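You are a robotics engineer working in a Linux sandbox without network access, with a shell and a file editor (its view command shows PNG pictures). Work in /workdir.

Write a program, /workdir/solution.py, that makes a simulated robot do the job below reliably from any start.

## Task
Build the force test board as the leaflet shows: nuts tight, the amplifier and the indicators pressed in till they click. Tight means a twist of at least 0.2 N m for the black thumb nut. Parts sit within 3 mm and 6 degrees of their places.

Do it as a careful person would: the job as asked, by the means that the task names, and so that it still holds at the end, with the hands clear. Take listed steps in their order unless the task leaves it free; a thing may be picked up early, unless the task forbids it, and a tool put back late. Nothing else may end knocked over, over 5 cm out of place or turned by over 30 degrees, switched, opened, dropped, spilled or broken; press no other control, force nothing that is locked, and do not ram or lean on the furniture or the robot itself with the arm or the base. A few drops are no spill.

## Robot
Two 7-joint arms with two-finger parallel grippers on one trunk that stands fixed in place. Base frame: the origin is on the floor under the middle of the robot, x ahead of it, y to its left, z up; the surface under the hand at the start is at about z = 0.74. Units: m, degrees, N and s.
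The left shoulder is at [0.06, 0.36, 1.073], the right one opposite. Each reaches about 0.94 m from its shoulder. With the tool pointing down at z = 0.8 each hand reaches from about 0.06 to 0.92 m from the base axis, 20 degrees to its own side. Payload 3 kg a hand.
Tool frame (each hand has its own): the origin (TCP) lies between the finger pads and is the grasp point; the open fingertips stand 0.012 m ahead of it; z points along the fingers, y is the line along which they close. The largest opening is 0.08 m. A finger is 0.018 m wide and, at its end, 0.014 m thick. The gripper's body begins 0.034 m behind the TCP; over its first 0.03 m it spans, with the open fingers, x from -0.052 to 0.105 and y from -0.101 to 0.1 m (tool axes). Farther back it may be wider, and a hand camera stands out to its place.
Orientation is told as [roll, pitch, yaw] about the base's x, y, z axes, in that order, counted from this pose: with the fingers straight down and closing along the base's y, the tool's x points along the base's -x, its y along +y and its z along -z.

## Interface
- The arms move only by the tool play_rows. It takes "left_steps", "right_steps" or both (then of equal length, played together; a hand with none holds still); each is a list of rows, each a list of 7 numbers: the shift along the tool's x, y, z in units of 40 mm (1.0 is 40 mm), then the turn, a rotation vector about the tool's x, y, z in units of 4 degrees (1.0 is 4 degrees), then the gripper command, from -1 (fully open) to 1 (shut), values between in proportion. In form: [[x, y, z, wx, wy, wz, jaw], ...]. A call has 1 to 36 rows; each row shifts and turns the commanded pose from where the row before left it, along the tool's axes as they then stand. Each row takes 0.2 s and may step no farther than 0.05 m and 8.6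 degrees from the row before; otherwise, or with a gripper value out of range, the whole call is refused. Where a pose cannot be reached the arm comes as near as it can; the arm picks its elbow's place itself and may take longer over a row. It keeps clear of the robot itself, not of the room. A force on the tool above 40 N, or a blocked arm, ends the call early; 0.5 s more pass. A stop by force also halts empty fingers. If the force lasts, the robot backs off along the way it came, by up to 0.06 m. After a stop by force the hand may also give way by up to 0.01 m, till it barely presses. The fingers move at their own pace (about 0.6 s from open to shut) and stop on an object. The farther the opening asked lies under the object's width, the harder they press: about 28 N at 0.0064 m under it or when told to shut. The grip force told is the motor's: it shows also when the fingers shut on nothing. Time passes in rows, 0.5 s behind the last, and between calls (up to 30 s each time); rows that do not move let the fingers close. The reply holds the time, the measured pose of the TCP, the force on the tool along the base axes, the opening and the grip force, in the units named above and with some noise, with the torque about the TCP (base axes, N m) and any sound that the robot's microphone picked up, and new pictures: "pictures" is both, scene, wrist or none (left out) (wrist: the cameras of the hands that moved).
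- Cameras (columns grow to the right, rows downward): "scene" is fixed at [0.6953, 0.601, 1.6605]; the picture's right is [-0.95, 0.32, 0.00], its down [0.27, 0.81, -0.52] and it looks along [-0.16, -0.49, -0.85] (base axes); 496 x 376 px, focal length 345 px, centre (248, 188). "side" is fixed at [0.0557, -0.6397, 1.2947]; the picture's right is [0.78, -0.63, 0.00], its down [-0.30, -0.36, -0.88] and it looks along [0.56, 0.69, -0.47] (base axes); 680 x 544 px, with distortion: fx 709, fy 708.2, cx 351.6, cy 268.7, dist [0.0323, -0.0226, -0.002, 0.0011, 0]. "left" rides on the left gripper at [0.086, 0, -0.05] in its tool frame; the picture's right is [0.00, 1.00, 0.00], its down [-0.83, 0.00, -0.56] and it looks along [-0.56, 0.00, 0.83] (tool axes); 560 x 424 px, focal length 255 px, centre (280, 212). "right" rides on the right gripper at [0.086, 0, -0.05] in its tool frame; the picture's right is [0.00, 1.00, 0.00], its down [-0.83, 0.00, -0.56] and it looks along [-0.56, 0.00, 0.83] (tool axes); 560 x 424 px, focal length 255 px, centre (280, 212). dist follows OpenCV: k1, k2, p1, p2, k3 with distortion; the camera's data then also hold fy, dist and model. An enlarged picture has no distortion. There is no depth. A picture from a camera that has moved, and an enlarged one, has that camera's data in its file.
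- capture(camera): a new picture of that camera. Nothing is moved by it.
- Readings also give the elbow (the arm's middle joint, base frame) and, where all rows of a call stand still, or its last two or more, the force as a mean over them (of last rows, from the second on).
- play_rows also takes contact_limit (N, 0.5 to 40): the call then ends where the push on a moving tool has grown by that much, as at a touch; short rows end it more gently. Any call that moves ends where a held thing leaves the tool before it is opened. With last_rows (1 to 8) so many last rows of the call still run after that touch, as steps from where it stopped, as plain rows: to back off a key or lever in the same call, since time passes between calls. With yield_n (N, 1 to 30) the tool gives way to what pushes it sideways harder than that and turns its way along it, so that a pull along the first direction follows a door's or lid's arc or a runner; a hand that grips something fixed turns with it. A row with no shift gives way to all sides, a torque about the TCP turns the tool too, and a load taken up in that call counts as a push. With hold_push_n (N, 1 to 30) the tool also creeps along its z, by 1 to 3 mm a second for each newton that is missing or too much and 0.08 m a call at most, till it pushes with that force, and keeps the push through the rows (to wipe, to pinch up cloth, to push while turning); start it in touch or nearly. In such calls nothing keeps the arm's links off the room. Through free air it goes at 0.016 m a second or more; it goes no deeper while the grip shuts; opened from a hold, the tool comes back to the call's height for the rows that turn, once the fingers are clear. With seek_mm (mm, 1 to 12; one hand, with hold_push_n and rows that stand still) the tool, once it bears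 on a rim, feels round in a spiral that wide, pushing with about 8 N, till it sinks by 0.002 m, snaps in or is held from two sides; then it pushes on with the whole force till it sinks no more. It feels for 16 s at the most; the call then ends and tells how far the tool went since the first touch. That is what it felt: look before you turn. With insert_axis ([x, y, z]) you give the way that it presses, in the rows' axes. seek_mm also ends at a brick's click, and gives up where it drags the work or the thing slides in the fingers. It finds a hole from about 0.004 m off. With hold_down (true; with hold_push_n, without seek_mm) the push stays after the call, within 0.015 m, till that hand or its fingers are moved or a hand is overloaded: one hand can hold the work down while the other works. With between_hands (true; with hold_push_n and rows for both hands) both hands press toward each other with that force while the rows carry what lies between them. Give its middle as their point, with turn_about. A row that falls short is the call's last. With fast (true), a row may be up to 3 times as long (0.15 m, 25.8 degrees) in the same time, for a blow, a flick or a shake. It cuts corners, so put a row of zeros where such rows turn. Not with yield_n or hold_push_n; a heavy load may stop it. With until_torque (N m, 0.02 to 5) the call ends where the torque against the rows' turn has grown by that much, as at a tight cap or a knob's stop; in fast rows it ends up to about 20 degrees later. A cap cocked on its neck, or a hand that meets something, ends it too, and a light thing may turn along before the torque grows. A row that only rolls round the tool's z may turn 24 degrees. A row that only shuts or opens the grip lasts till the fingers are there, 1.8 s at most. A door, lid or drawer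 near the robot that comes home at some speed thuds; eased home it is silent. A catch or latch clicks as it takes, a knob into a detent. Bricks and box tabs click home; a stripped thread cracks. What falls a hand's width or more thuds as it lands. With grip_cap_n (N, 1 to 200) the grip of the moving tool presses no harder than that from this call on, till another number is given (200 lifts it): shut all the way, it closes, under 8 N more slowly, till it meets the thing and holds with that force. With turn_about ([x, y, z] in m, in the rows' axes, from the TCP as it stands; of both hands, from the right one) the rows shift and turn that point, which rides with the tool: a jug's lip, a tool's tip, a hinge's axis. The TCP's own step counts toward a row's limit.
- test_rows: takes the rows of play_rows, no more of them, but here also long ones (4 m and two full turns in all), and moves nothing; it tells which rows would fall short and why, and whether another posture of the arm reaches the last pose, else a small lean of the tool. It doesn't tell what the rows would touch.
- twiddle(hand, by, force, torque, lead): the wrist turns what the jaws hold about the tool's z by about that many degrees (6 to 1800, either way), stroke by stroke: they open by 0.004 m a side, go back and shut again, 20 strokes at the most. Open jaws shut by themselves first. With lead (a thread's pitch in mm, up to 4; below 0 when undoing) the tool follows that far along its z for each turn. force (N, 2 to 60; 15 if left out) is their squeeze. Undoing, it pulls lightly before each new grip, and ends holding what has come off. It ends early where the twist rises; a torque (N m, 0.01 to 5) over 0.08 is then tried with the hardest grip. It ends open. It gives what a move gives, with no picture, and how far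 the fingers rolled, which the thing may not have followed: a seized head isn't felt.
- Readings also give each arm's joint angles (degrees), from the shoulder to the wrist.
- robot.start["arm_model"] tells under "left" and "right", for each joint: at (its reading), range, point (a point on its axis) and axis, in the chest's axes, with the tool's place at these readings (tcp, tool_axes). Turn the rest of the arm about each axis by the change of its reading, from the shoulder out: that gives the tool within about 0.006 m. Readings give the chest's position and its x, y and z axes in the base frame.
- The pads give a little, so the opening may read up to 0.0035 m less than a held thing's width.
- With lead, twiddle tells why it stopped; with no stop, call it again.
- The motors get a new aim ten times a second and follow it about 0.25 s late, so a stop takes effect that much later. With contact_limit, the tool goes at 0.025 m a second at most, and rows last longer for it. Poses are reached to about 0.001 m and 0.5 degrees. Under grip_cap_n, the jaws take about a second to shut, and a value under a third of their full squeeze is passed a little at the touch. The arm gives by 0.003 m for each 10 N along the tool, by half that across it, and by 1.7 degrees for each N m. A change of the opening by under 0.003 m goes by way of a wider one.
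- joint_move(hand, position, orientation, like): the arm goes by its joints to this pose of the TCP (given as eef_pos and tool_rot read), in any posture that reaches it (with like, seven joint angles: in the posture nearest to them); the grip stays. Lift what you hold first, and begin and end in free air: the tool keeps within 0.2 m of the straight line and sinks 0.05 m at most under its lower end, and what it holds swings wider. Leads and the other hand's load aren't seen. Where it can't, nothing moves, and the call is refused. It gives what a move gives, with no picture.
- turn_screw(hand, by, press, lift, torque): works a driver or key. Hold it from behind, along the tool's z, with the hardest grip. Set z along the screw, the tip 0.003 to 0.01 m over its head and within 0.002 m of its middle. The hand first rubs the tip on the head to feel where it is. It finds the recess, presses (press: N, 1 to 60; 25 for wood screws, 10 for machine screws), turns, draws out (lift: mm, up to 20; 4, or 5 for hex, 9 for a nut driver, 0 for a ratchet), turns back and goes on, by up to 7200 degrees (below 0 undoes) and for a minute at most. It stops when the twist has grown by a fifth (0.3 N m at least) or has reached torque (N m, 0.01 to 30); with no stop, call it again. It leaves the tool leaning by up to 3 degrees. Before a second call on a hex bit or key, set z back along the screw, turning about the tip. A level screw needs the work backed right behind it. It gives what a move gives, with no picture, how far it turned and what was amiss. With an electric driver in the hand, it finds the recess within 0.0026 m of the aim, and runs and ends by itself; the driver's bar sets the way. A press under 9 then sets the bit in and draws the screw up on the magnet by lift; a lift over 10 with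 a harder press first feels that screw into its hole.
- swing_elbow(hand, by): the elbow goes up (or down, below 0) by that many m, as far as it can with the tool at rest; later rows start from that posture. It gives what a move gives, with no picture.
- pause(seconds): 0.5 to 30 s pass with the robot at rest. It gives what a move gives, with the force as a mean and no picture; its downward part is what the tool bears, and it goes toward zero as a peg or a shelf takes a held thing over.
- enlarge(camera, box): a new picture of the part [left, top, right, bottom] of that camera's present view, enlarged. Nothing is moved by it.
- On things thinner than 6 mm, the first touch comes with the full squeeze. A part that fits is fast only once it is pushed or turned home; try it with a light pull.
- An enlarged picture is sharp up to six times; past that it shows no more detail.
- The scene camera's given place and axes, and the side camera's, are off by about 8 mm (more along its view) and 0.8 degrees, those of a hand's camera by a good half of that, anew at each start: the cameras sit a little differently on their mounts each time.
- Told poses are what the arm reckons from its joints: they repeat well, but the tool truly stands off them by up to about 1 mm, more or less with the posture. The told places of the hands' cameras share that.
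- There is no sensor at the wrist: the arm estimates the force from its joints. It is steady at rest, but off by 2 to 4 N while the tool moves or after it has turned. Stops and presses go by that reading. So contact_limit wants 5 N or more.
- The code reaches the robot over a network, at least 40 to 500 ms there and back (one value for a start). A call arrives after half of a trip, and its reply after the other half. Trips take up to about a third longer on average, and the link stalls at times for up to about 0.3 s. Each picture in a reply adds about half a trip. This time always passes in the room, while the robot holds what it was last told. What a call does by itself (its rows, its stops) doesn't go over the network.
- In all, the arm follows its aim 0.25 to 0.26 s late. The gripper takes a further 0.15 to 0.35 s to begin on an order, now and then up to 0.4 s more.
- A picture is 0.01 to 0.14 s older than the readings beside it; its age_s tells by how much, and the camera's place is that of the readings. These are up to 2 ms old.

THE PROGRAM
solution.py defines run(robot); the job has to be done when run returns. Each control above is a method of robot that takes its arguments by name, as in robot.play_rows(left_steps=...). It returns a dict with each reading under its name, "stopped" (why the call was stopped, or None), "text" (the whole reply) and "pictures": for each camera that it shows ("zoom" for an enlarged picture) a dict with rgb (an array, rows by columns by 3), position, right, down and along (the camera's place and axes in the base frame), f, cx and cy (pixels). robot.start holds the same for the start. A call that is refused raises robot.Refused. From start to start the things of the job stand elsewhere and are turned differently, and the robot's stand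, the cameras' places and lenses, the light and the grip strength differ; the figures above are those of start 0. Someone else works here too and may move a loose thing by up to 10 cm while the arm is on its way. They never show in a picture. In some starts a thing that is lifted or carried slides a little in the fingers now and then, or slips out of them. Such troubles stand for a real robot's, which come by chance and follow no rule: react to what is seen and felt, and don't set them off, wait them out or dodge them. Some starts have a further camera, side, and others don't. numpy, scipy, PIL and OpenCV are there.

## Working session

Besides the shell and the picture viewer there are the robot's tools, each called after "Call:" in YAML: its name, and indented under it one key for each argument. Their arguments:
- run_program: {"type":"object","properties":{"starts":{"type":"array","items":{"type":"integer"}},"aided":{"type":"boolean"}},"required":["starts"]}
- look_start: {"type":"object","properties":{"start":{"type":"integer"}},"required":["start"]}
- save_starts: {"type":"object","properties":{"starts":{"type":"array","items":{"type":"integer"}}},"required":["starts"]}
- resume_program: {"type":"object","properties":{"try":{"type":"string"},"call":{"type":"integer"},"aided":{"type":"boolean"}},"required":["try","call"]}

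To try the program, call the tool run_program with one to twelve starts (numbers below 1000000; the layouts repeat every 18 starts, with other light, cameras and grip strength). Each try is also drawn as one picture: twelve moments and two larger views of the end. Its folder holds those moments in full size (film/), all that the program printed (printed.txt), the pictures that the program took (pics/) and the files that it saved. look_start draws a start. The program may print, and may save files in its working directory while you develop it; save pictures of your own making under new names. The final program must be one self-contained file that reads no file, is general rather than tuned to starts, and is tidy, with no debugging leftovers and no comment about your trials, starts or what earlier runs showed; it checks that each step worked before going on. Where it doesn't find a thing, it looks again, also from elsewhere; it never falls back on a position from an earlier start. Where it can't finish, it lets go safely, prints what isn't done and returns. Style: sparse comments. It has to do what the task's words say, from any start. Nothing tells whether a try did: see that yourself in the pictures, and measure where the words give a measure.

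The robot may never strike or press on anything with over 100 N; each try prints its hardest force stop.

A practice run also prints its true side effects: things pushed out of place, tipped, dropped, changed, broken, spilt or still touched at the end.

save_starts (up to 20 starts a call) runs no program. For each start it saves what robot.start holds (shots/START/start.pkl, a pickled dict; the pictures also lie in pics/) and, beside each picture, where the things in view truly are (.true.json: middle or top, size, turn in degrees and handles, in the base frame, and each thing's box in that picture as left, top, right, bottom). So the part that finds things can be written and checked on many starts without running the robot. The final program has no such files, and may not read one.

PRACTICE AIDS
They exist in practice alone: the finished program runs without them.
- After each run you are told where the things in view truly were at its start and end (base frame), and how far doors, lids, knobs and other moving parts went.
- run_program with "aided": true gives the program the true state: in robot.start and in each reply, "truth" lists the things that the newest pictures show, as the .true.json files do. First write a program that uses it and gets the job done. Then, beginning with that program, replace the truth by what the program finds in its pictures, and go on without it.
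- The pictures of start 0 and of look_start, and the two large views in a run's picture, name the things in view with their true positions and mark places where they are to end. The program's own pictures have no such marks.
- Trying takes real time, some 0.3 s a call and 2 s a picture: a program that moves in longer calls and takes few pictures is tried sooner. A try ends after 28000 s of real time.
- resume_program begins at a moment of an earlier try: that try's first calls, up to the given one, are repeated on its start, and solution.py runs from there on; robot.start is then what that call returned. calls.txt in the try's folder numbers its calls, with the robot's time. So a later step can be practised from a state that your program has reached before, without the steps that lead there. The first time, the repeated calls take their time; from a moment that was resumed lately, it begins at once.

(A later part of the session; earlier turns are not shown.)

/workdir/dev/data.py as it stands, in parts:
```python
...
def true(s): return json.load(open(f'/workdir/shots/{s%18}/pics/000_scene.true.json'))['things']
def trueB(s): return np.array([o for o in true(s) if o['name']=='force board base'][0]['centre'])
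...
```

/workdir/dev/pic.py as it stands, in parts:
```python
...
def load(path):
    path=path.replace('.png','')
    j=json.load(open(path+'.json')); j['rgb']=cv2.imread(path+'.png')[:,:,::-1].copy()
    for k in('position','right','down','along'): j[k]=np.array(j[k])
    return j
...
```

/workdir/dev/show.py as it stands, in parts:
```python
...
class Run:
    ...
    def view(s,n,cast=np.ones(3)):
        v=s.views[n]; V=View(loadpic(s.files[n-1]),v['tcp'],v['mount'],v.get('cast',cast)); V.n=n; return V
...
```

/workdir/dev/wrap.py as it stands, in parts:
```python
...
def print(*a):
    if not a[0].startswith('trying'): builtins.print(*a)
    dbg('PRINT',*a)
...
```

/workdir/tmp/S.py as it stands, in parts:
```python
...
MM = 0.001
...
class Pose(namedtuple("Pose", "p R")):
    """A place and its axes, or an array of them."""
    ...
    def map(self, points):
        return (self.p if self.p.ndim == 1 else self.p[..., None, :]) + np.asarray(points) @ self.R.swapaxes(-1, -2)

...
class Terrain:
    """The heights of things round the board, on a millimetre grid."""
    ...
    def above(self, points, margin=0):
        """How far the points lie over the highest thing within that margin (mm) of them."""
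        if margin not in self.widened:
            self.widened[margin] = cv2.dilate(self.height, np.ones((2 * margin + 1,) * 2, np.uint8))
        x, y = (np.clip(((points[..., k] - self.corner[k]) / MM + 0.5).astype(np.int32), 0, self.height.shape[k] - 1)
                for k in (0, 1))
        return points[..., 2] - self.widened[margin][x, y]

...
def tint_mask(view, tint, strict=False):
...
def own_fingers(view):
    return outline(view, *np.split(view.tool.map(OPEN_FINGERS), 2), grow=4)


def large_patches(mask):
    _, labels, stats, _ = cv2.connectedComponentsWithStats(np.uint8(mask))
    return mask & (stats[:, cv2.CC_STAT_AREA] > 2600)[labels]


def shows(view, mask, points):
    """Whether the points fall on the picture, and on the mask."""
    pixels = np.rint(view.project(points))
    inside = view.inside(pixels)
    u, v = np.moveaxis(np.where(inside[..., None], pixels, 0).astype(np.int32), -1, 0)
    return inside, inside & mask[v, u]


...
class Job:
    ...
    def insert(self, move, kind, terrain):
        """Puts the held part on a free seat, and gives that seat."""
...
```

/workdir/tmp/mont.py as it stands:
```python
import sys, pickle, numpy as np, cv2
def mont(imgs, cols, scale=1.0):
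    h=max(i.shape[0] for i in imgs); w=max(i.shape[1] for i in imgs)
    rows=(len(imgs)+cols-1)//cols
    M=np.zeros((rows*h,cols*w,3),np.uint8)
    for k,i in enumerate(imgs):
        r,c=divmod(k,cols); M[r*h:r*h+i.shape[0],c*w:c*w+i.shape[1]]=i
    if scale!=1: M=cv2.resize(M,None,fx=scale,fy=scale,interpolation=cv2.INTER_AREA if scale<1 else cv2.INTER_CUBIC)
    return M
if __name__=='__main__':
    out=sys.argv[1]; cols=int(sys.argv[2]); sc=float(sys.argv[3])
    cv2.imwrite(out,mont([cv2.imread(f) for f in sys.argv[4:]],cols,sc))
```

```bash
cd /workdir && ls runs/029_start104 runs/029_start104/film; python3 dev/show.py r029_start104 80! 81! 82! 92! 93! 94!; cp tmp/m.png tmp/m2.png; grep -E "tray|INSPECT|PRINT|DONE|plan|pick" runs/029_start106/log.txt | awk '/DONE thumb nut/{c++} c>=2 || NR<2' | cut -c1-250 | head -30
```

```text
runs/029_start104:
D.pkl
W.pkl
calls.txt
film
film.png
log.txt
pics
printed.txt
solution.py

runs/029_start104/film:
00_0s.png
01_31s.png
02_73s.png
03_125s.png
04_156s.png
05_200s.png
06_284s.png
07_356s.png
08_441s.png
09_550s.png
10_779s.png
11_910s.png
  91.2 tray ([591.3 105.8 761.0] t0 h-171 y0) leaflet ([218.8 0.0 -20.7] t0 h-20 y0) cpu 25.99
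 874.8 DONE thumb nut 1 
 880.8 INSPECT red indicator ([-116.1 -29.7 -15.4] t75 h10 y-170) s0.69 -> red indicator ([-104.3 -31.5 -13.3] t90 h82 y45) s0.32 [97, 98] the red indicator isn't where it was seen
 880.8 PRINT trying again: the red indicator isn't where it was seen
 914.4 INSPECT red indicator ([24.5 -440.2 -9.2] t0 h174 y10) s0.86 -> red indicator ([31.4 -429.8 -7.6] t43 h63 y-117) s0.00 [102, 103] the red indicator isn't where it was seen
 914.4 PRINT trying again: the red indicator isn't where it was seen
 941.9 INSPECT red indicator ([50.2 -215.9 0.8] t0 h172 y-23) s0.86 -> red indicator ([48.4 -216.6 0.8] t0 h-165 y32) s0.91 [107, 108] 
 941.9  plan right w14 pitch0 at [-0.0 -0.0 7.2] tilt0 yaw77  to None strain 0.0 crowd 0.0
 955.9  pick pic[109] s0.85 d[-0.4 -1.0 -0.0] 0.0deg w12.9 g31 
 983.0 DONE red indicator 3 
 988.7 INSPECT red indicator ([-69.7 -167.1 0.8] t0 h-98 y106) s0.81 -> red indicator ([-69.8 -167.6 0.8] t0 h-161 y31) s0.87 [113, 114] 
 988.7  plan right w14 pitch0 at [-0.0 -0.0 7.2] tilt0 yaw91  to None strain 0.3 crowd 0.2
1002.4  pick pic[115] s0.78 d[0.1 -1.1 -0.0] 0.0deg w12.9 g31 
1028.9 DONE red indicator 2 
1040.7 INSPECT red indicator ([-103.6 -26.2 -9.2] t0 h-158 y17) s0.79 -> red indicator ([-104.5 -26.8 -9.2] t0 h-111 y-82) s0.90 [119, 120] 
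1040.7  plan left w14 pitch0 at [-0.0 -0.0 7.2] tilt0 yaw-7  to None strain 0.7 crowd 0.0
1054.1  pick pic[121] s0.74 d[-0.2 0.1 -0.0] 0.0deg w12.5 g31 
1079.4 DONE red indicator 1 
1092.1 INSPECT green indicator ([186.8 -176.9 -9.2] t0 h-156 y50) s0.77 -> amplifier ([189.3 -175.1 -9.0] t26 h-180 y-0) s0.00 green indicator ([186.3 -178.1 -9.2] t0 h103 y-51) s0.89 [125, 126] 
1092.1  plan right w14 pitch-10 at [4.2 -0.0 8.7] tilt10 yaw-6  to None strain 0.2 crowd 1.4
1106.1  pick pic[127] s0.70 d[-0.7 0.2 -0.0] 0.0deg w12.5 g31 
1134.1 DONE green indicator 0 
1141.7 INSPECT red indicator ([-24.6 -477.8 -9.2] t0 h144 y-21) s0.60 -> red indicator ([-24.7 -478.3 -9.2] t0 h32 y-151) s0.89 [131, 132] 
1141.7 PRINT trying again: no room for the fingers round the red indicator
1165.7 INSPECT red indicator ([-24.7 -478.3 -9.2] t0 h32 y-151) s0.89 -> red indicator ([-24.6 -478.0 -9.2] t0 h21 y111) s0.87 [136, 137] 
1165.7 PRINT trying again: no room for the fingers round the red indicator
1185.2 INSPECT red indicator ([-24.6 -478.0 -9.2] t0 h21 y111) s0.87 -> red indicator ([-24.3 -478.1 -9.2] t0 h-52 y167) s0.86 [141, 142] 
1185.2 PRINT trying again: no room for the fingers round the red indicator
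1204.3 INSPECT red indicator ([-24.3 -478.1 -9.2] t0 h-52 y167) s0.86 -> red indicator ([-24.6 -478.2 -9.2] t0 h-55 y132) s0.88 [146, 147] 
1204.3 PRINT trying again: no room for the fingers round the red indicator
```

View /workdir/tmp/m2.png

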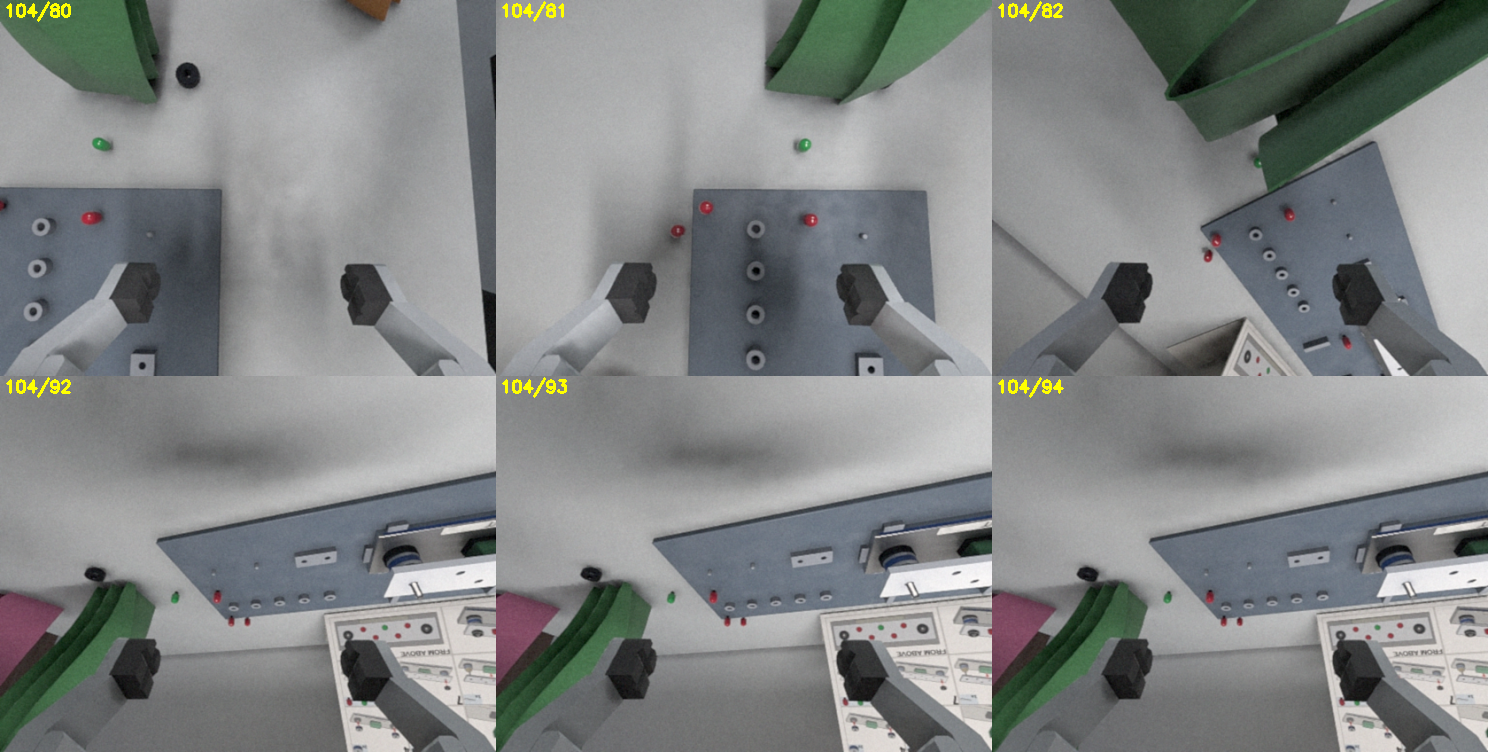

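```bash
cd /workdir && cat > tmp/tnap.py <<'E'
import sys,types,time; sys.path.insert(0,'/workdir/dev')
from show import *
np.set_printoptions(precision=1,suppress=True,linewidth=250)
for name in sys.argv[1:]:
    R=Run(name); W=pickle.load(open(R.dir+'/W.pkl','rb')); tray=Pose(*W['tray'])
    room=Terrain(W['room'][0],np.float32(W['room'][1])/1e4)
    xs=np.arange(-140,161,10); print(name,tray.p);print('    ',' '.join('%3d'%x for x in xs))
    for y in range(-420,-600,-10):
        print(y,' '.join('%3d'%v for v in -room.above(tray.map(np.array([(x,y,-20) for x in xs])*MM))/MM))
    for o in true(R.start):
        c=np.array(o.get('centre',o.get('top')))-trueB(R.start)
        if abs(c[1])>0.45 or abs(c[0])>0.3: print(o['name'],c*1e3,o.get('size'),o.get('yaw'))
E
python3 tmp/tnap.py 029_start104 029_start106
```

```text
029_start104 [0.6 0.1 0.8]
     -140 -130 -120 -110 -100 -90 -80 -70 -60 -50 -40 -30 -20 -10   0  10  20  30  40  50  60  70  80  90 100 110 120 130 140 150 160
-420   0   0   0   0   0   0   0   0   0   0   0   0   0   0   0   0   0   0   0   0   0   0   0   0   0   0   0   0   0   0   0
-430   0   0   0   0   0   0   0   0   0   0   0   0   0   0   0   0   0   0   0   0   0   0   0   0   0   0   0   0   0   0   0
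-440   0   0   0   0   0   0   0   0   0   0   0   0   0   0   0   0   0   0   0   0   0   0   0   0   0   0   0   0   0   0   0
-450   0   0   0   0   0   0   0   0   0   0   0   0   0   0   0   0   0   0   0   0   0   0   0   0   0   0   0   0   0   0   0
-460   0   0   0   0   0   0   0   0   0   0   0   0   0   0   0   0   0   0   0   0   0   0   0   0   0   0   0   0   0   0   0
-470   0   0   0   0   0   0   0   0   0   0   0   0   0   0   0   0   0   0   0   0   0   0   0   0   0   0   0   0   0   0   0
-480   0   0   0   0   0 239   0   0   0   0   0   0   0   0   0   0   0   0   0   0   0   0   0   0   0   0   0   0   0   0   0
-490   0   0   0   0   0 229   0   0   0   0 199 189 179 169 159 139  99   0   0   0   0   0   0   0   0   0   0   0   0   0   0
-500   0   0   0   0   0   0   0   0   0 209 199 199 189 179 169 159 149 139 119  79   0   0   0   0   0   0   0   0   0   0   0
-510   0   0   0   0   0   0   0   0 279 279 199 189 179 179 169 159 149 139 139 129 119  99   0   0   0   0   0   0   0   0   0
-520   0   0   0   0   0   0   0   0 229 249 259 259 259 259 149 139 129 119 109 109 109  99  79   0   0   0   0   0   0   0   0
-530   0   0   0   0   0   0   0   0 259 259 239 239 229 249 239 239 239 239  79  69   0  69  79   0   0   0   0   0   0   0   0
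-540   0   0   0   0   0   0   0   0 259 259 249 239 239 239 219 209 229 219 219 219   0   0   0   0   0   0   0   0   0   0   0
-550   0   0   0   0   0   0   0   0 239 239 239 239 229 229 209 219 219 189 189 189 189 139   0   0   0   0   0   0   0   0   0
-560   0   0   0   0   0   0   0   0 219 239 229 229 229 229 219 209 209 209 199 179 169 169 119  79   0   0   0   0   0   0   0
-570   0   0   0   0   0   0   0   0 239 239 229 219 219 209 209 219 219 229 189 189 169 159 119  89   0   0   0   0   0   0   0
-580 249 249 249 249 249 249 249 249 249 249 249 249 249 249 249 249 249 249 249 249 249 249 249 249 249 249 249 249 249 249 249
-590 249 249 249 249 249 249 249 249 249 249 249 249 249 249 249 249 249 249 249 249 249 249 249 249 249 249 249 249 249 249 249
029_start106 [0.6 0.1 0.8]
     -140 -130 -120 -110 -100 -90 -80 -70 -60 -50 -40 -30 -20 -10   0  10  20  30  40  50  60  70  80  90 100 110 120 130 140 150 160
-420   0   0   0   0   0   0   0   0   0   0   0   0   0   0   0   0   0   0   0   0   0   0   0   0   0   0   0   0   0   0   0
-430   0   0   0   0   0   0   0   0   0   0   0   0   0   0   0   0   0   0   0   0   0   0   0   0   0   0   0   0   0   0   0
-440   0   0   0   0   0   0   0   0   0   0   0   0   0   0   0   0   0   0   0   0   0   0   0   0   0   0   0   0   0   0   0
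-450   0   0   0   0   0   0   0   0   0   0   0   0   0   0   0   0   0   0   0   0   0   0   0   0   0   0   0   0   0   0   0
-460   0   0   0   0   0   0   0   0   0   0   0   0   0   0   0   0   0   0   0   0   0   0   0   0   0   0   0   0   0   0   0
-470   0   0   0   0   0   0   0   0   0   0   0   0   0   0   0   0   0   0   0   0   0   0   0   0   0   0   0   0   0   0   0
-480   0   0   0   0   0   0   0   0   0   0   0   0   0   0   0   0   0   0   0   0   0   0   0   0   0   0   0   0   0   0   0
-490   0   0   0   0   0 239 239   0   0   0 209 199 179 149   0   0   0   0   0   0   0   0   0   0   0   0   0   0   0   0   0
-500   0   0   0   0   0   0   0   0   0   0 209 199 189 179 169 159 159 149 109  69   0   0   0   0   0   0   0   0   0   0   0
-510   0   0   0   0   0   0   0   0   0 289 189 179 179 169 169 159 149 139 129 119 109   0   0   0   0   0   0   0   0   0   0
-520   0   0   0   0   0   0   0   0 229 269 269 269 269 149 129 139 129 129 129 119  99 109  69   0   0   0   0   0   0   0   0
-530   0   0   0   0   0   0   0   0 269 259 259 249 249 249 249 239 239  89  99  79  69  69   0   0   0   0   0   0   0   0   0
-540   0   0   0   0   0   0   0   0 249 249 249 239 239 239 229 229 229 229 229 219 149   0   0   0   0   0   0   0   0   0   0
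-550   0   0   0   0   0   0   0   0 239 239 239 229 229 229 219 219 219 209 209 209 199 129   0   0   0   0   0   0   0   0   0
-560   0   0   0   0   0   0   0   0 219 229 229 229 219 209 209 209 209 209 199 189 189 179 109  69   0   0   0   0   0   0   0
-570   0   0   0   0   0   0   0   0   0 229 219 209 209 209 209 219 229 189 189 189 169 169 109  79   0   0   0   0   0   0   0
-580 249 249 249 249 249 249 249 249 249 249 249 249 249 249 249 249 249 249 249 249 249 249 249 249 249 249 249 249 249 249 249
-590 249 249 249 249 249 249 249 249 249 249 249 249 249 249 249 249 249 249 249 249 249 249 249 249 249 249 249 249 249 249 249
```

```bash
cd /workdir && python3 - <<'E'
import sys; sys.path.insert(0,'dev')
from data import *
import numpy as np
np.set_printoptions(precision=0,suppress=True)
kit=('indicator','nut','damper','cell','spacer','amplifier','panel','base','leaflet')
print(true(0)[0])
for s in range(18):
    B=trueB(s); print(s,B*1e3)
    for o in true(s):
        if not any(k in o['name'].lower() for k in kit):
            c=np.array(o.get('centre',o.get('top')))-B
            print('    ',o['name'],c*1e3,np.array(o.get('size',0))*1e3,o.get('yaw',o.get('turn')))
E
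```

```text
{'name': 'rubber damper', 'centre': [0.487, 0.003, 0.75], 'size': [0.038, 0.038, 0.01], 'yaw': 37.0, 'tilt': 16, 'foot_top_z': [0.738, 0.762], 'box': [245, 158, 257, 169]}
0 [590. 105. 786.]
1 [640. 105. 786.]
2 [ 640. -145.  786.]
3 [640.  55. 786.]
4 [640.  55. 786.]
5 [640. 205. 786.]
6 [640. 105. 786.]
7 [590. 155. 786.]
8 [590. 105. 786.]
9 [590.  55. 786.]
10 [590.   5. 786.]
11 [590. 105. 786.]
12 [590. 205. 786.]
13 [590. 205. 786.]
14 [640. 105. 786.]
15 [590. 105. 786.]
16 [590. 105. 786.]
17 [640.  55. 786.]
```

```bash
cd /workdir && python3 - <<'E'
import cv2,numpy as np
a=cv2.imread('runs/029_start104/film/11_910s.png'); b=cv2.imread('runs/029_start106/film/'+sorted(__import__('os').listdir('runs/029_start106/film'))[-1]); print(a.shape,b.shape)
cv2.imwrite('tmp/m2.png',np.hstack([a,b]))
E
python3 dev/show.py r029_start106 19! 20! 21! 22! 23! 24! 128! 129! 130! 131! 132! 133!
```

```text
(400, 640, 3) (400, 640, 3)
```

View /workdir/tmp/m2.png

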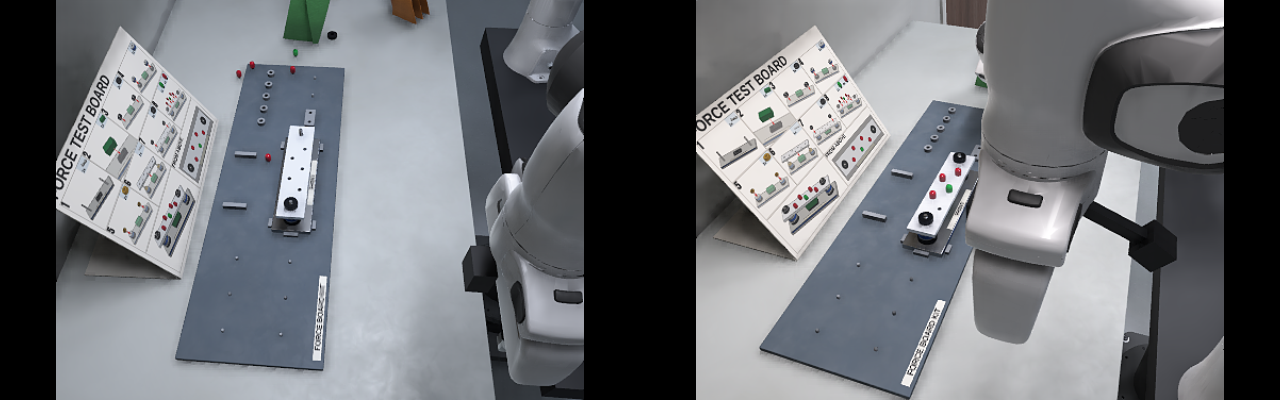

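View /workdir/tmp/m.png

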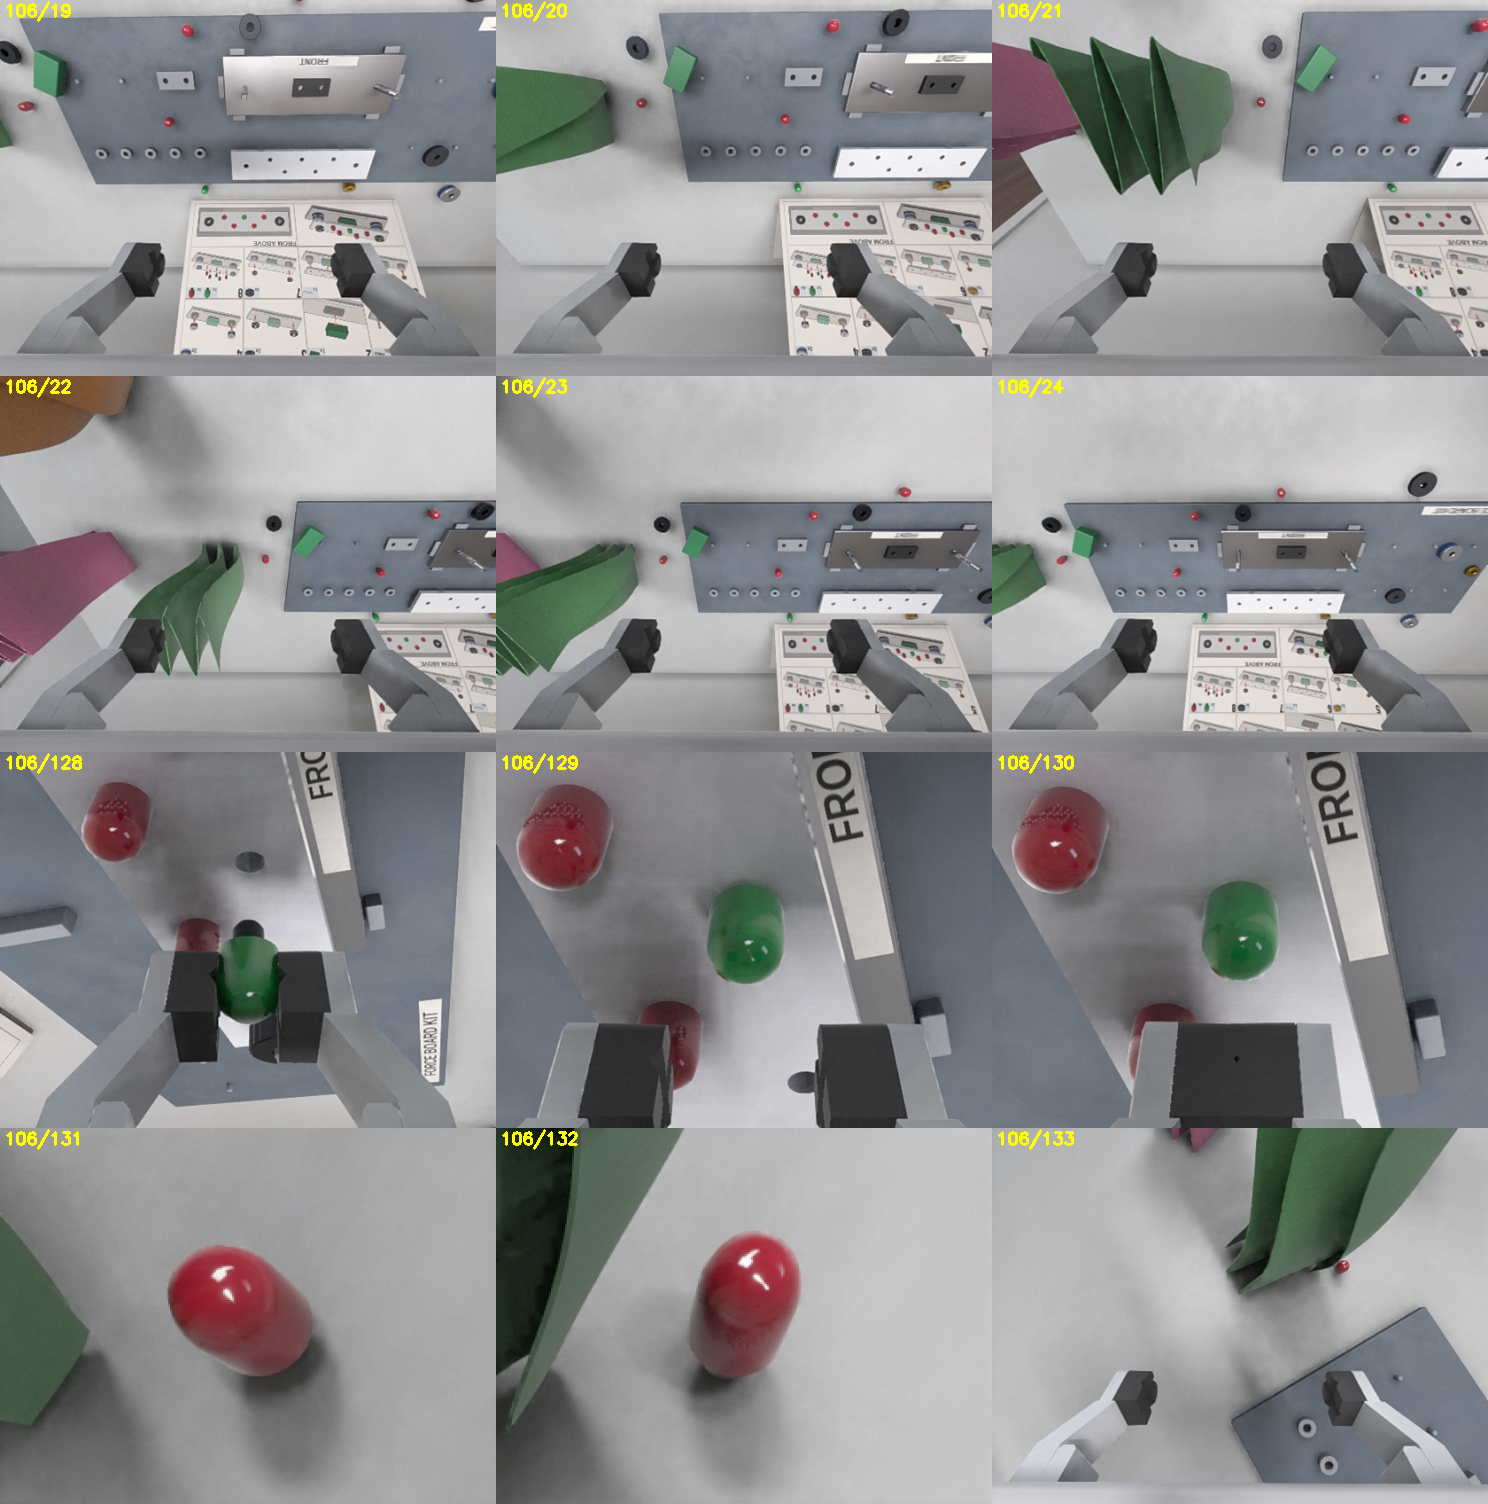

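```bash
cd /workdir && cat > tmp/carve.py <<'E'
import sys,types,time; sys.path.insert(0,'/workdir/dev')
from show import *
import matplotlib
E
python3 -c "import matplotlib" 2>&1; nproc; cat > tmp/carve.py <<'E'
import sys,types,time; sys.path.insert(0,'/workdir/dev')
from show import *
grid=np.mgrid[-350:300:5,-800:800:5,-15:300:10].transpose(1,2,3,0).astype(float)
sel=np.abs(grid[:,0,0,0]*0+1)>0
ys=np.abs(grid[0,:,0,1])>=400; grid=grid[:,ys]
votes=np.zeros(grid.shape[:3],np.int16); free=votes.copy()
for d in sorted(glob.glob('/workdir/runs/029_start*')):
    R=Run(os.path.basename(d)); W=pickle.load(open(R.dir+'/W.pkl','rb')); tray=Pose(*W['tray']); pts=tray.map(grid*MM)
    k=0
    for n,v in R.views.items():
        j=json.load(open(R.files[n-1].replace('.png','.json')))
        if 'zoom' in R.files[n-1] or n<7 or 13<=n<=18 or v['width']<0.07 or k>26: continue
        k+=1
        V=R.view(n); col=large_patches(tint_mask(V,'any')); hid=own_fingers(V)
        closed=ndimage.binary_closing(np.pad(col,4,'edge'),iterations=3)[4:-4,4:-4]
        half=slice(0,grid.shape[1]//2+1) if v['side']=='right' else slice(grid.shape[1]//2+1,None)
        p=pts[:,half]; seen,taken=shows(V,closed,p); seen&=((p-V.eye.p)@V.eye.axis>0.03)
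        votes[:,half]+=taken&seen; free[:,half]+=seen&~taken&~shows(V,hid,p)[1]
    print(d,k,flush=True)
pickle.dump((grid,votes,free),open('/workdir/tmp/carve.pkl','wb'))
E
time python3 tmp/carve.py
```

```text
Traceback (most recent call last):
  File "<string>", line 1, in <module>
    import matplotlib
ModuleNotFoundError: No module named 'matplotlib'
2
/workdir/runs/029_start100 24
/workdir/runs/029_start101 24
/workdir/runs/029_start102 12
/workdir/runs/029_start103 15
/workdir/runs/029_start104 27
/workdir/runs/029_start105 12
/workdir/runs/029_start106 27
/workdir/runs/029_start107 12
/workdir/runs/029_start108 12
/workdir/runs/029_start97 12
/workdir/runs/029_start98 27
/workdir/runs/029_start99 15
real	0m14.281s
user	0m14.045s
sys	0m0.332s
```

```bash
cd /workdir && cat > tmp/carve2.py <<'E'
import pickle,numpy as np,cv2
grid,votes,free=pickle.load(open('/workdir/tmp/carve.pkl','rb'))
occ=(votes>=4)&(free<=0.08*votes); unk=(votes+free<3)
ims=[]
for k in (0,3,6,9,12,15,18,21,24,27):
    im=np.full(occ.shape[:2]+(3,),255,np.uint8); im[unk[:,:,k]]=(200,200,200); im[occ[:,:,k]]=(0,120,0)
    im=cv2.resize(im,None,fx=3,fy=3,interpolation=cv2.INTER_NEAREST)[::-1,::-1].copy()
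    for x in range(-300,300,100): r=im.shape[0]-1-int((x+350)/5*3); im[r]=(255,180,180) if x else (255,0,0)
    for j,y in enumerate(grid[0,:,0,1]):
        if y%100==0: im[:,im.shape[1]-1-j*3]=(255,180,180) if abs(y)!=400 else (0,0,255)
    cv2.putText(im,'z=%d'%(grid[0,0,k,2]+20),(4,16),0,.6,(0,0,0),2); ims.append(cv2.copyMakeBorder(im,2,2,2,2,0))
cv2.imwrite('/workdir/tmp/m.png',np.vstack([np.hstack(ims[i:i+3]) for i in (0,3,6)]))
E
python3 tmp/carve2.py
```

```text
(no output)
```

View /workdir/tmp/m.png

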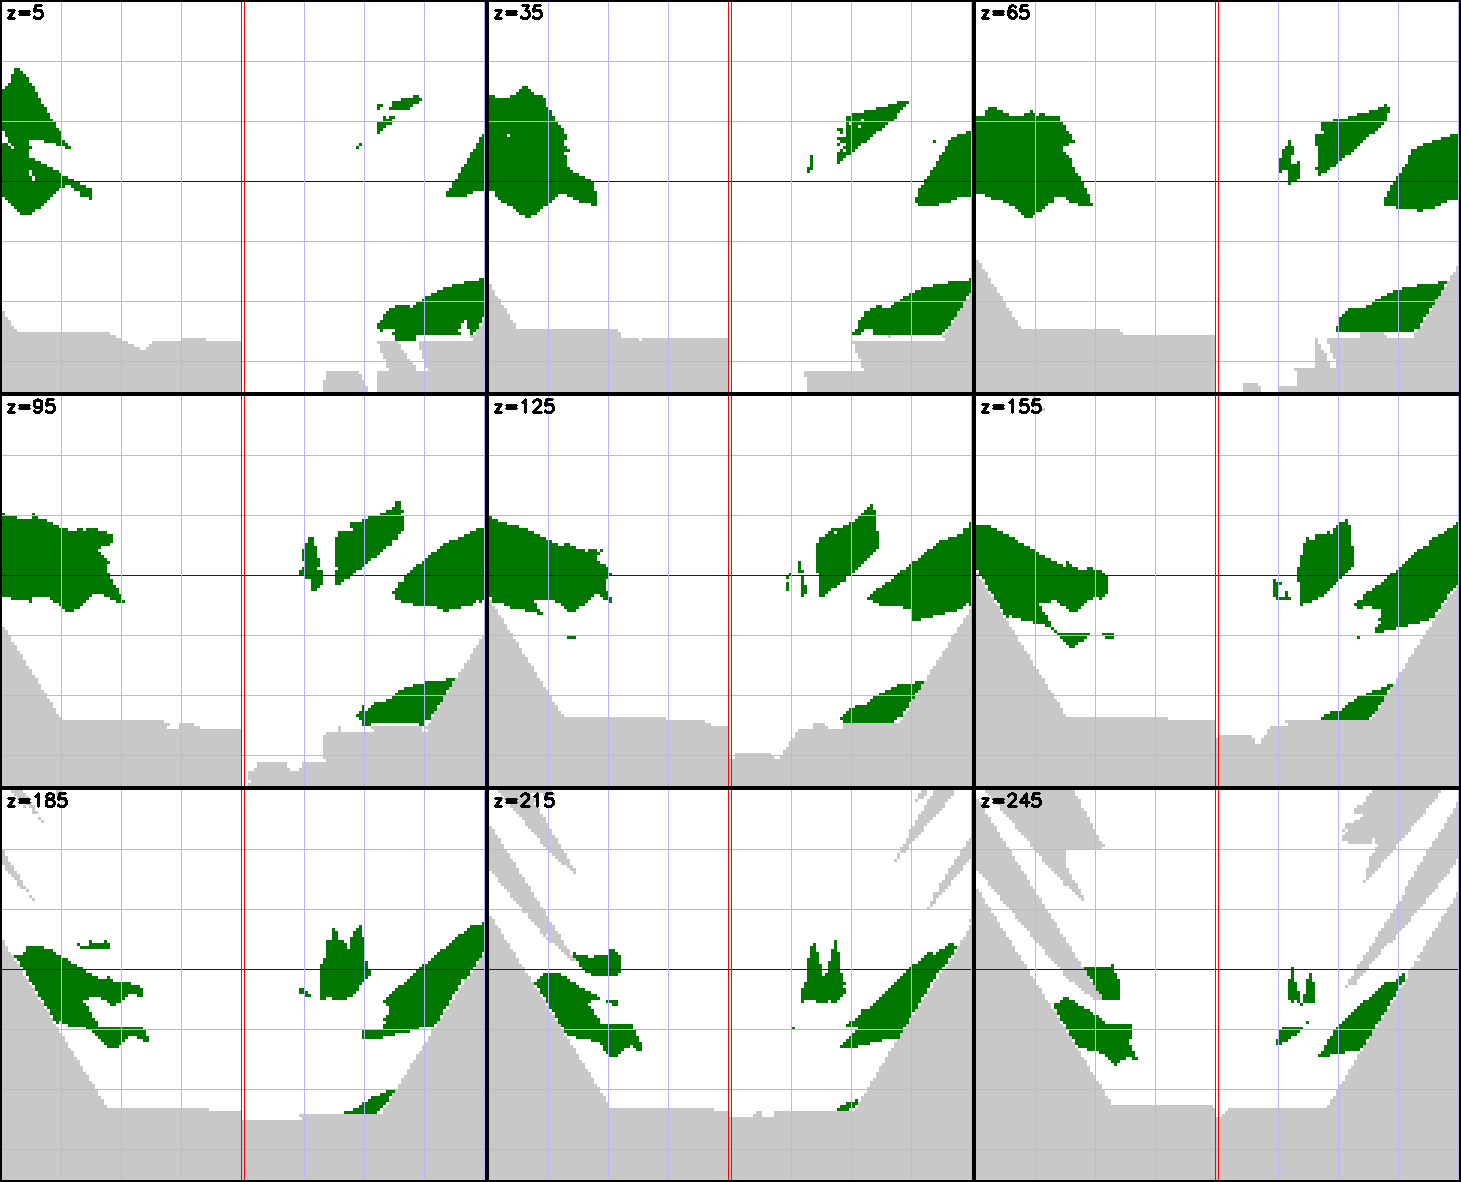

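```bash
cd /workdir && cat > tmp/carve3.py <<'E'
import sys,types,time; sys.path.insert(0,'/workdir/dev')
from show import *
ims=[]
for d in sorted(glob.glob('/workdir/runs/029_start*'))+sorted(glob.glob('/workdir/runs/025_start*'))[:6]:
    R=Run(os.path.basename(d)); W=pickle.load(open(R.dir+'/W.pkl','rb')); tray=Pose(*W['tray'])
    h=np.float32(W['room'][1])/1e4-tray.p[2]+0.02
    im=cv2.applyColorMap(np.uint8(np.clip(np.sqrt(np.maximum(h,0)/0.3),0,1)*255),cv2.COLORMAP_VIRIDIS)
    for k,p,s in W['loose']:
        if s>0.55:
            c=(p[0][:2]-W['room'][0])*1e3; cv2.circle(im,(int(c[1]),int(c[0])),10,(0,0,255),-1)
    im=cv2.resize(im[200:750][::-1,::-1],None,fx=.35,fy=.35,interpolation=cv2.INTER_AREA); cv2.putText(im,'%d L%d'%(R.start,R.start%18),(60,180),0,.6,(255,255,255),2); ims.append(cv2.copyMakeBorder(im,2,2,2,2,0))
cv2.imwrite('/workdir/tmp/m.png',np.vstack([np.hstack(ims[i:i+3]) for i in range(0,18,3)]))
E
python3 tmp/carve3.py
```

```text
(no output)
```

View /workdir/tmp/m.png

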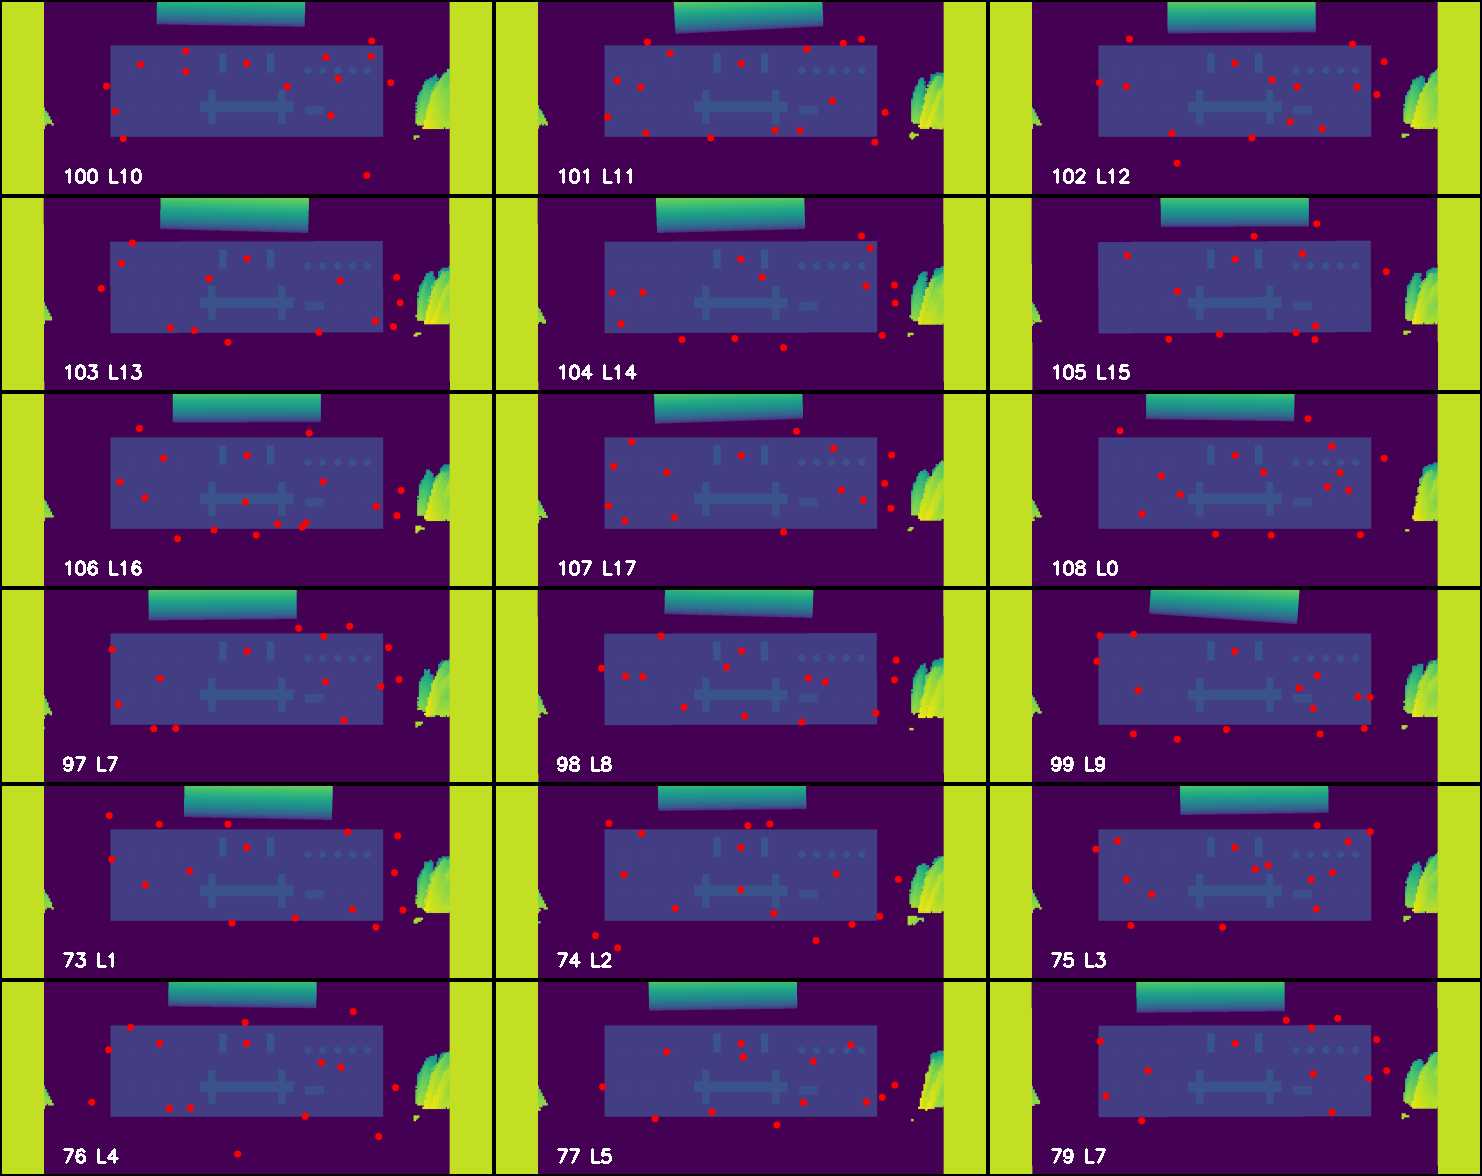

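```bash
cd /workdir && sed -i 's/free<=0.08\*votes/free<=0.3*votes/' tmp/carve2.py && python3 tmp/carve2.py && cat > tmp/mk1.py <<'E'
import sys,types,time; sys.path.insert(0,'/workdir/dev')
from show import *
ims=[]
for name in ('029_start108','025_start77','029_start97'):
    R=Run(name)
    for n in (20,21,22,23):
        V=R.view(n); col=large_patches(tint_mask(V,'any'))
        im=V.rgb[:,:,::-1].copy(); cs,_=cv2.findContours(np.uint8(col),cv2.RETR_LIST,cv2.CHAIN_APPROX_NONE); cv2.drawContours(im,cs,-1,(0,255,255),1); ims.append(im[:330,:380])
cv2.imwrite('/workdir/tmp/m2.png',np.vstack([np.hstack(ims[i:i+4]) for i in range(0,12,4)]))
E
python3 tmp/mk1.py
```

```text
(no output)
```

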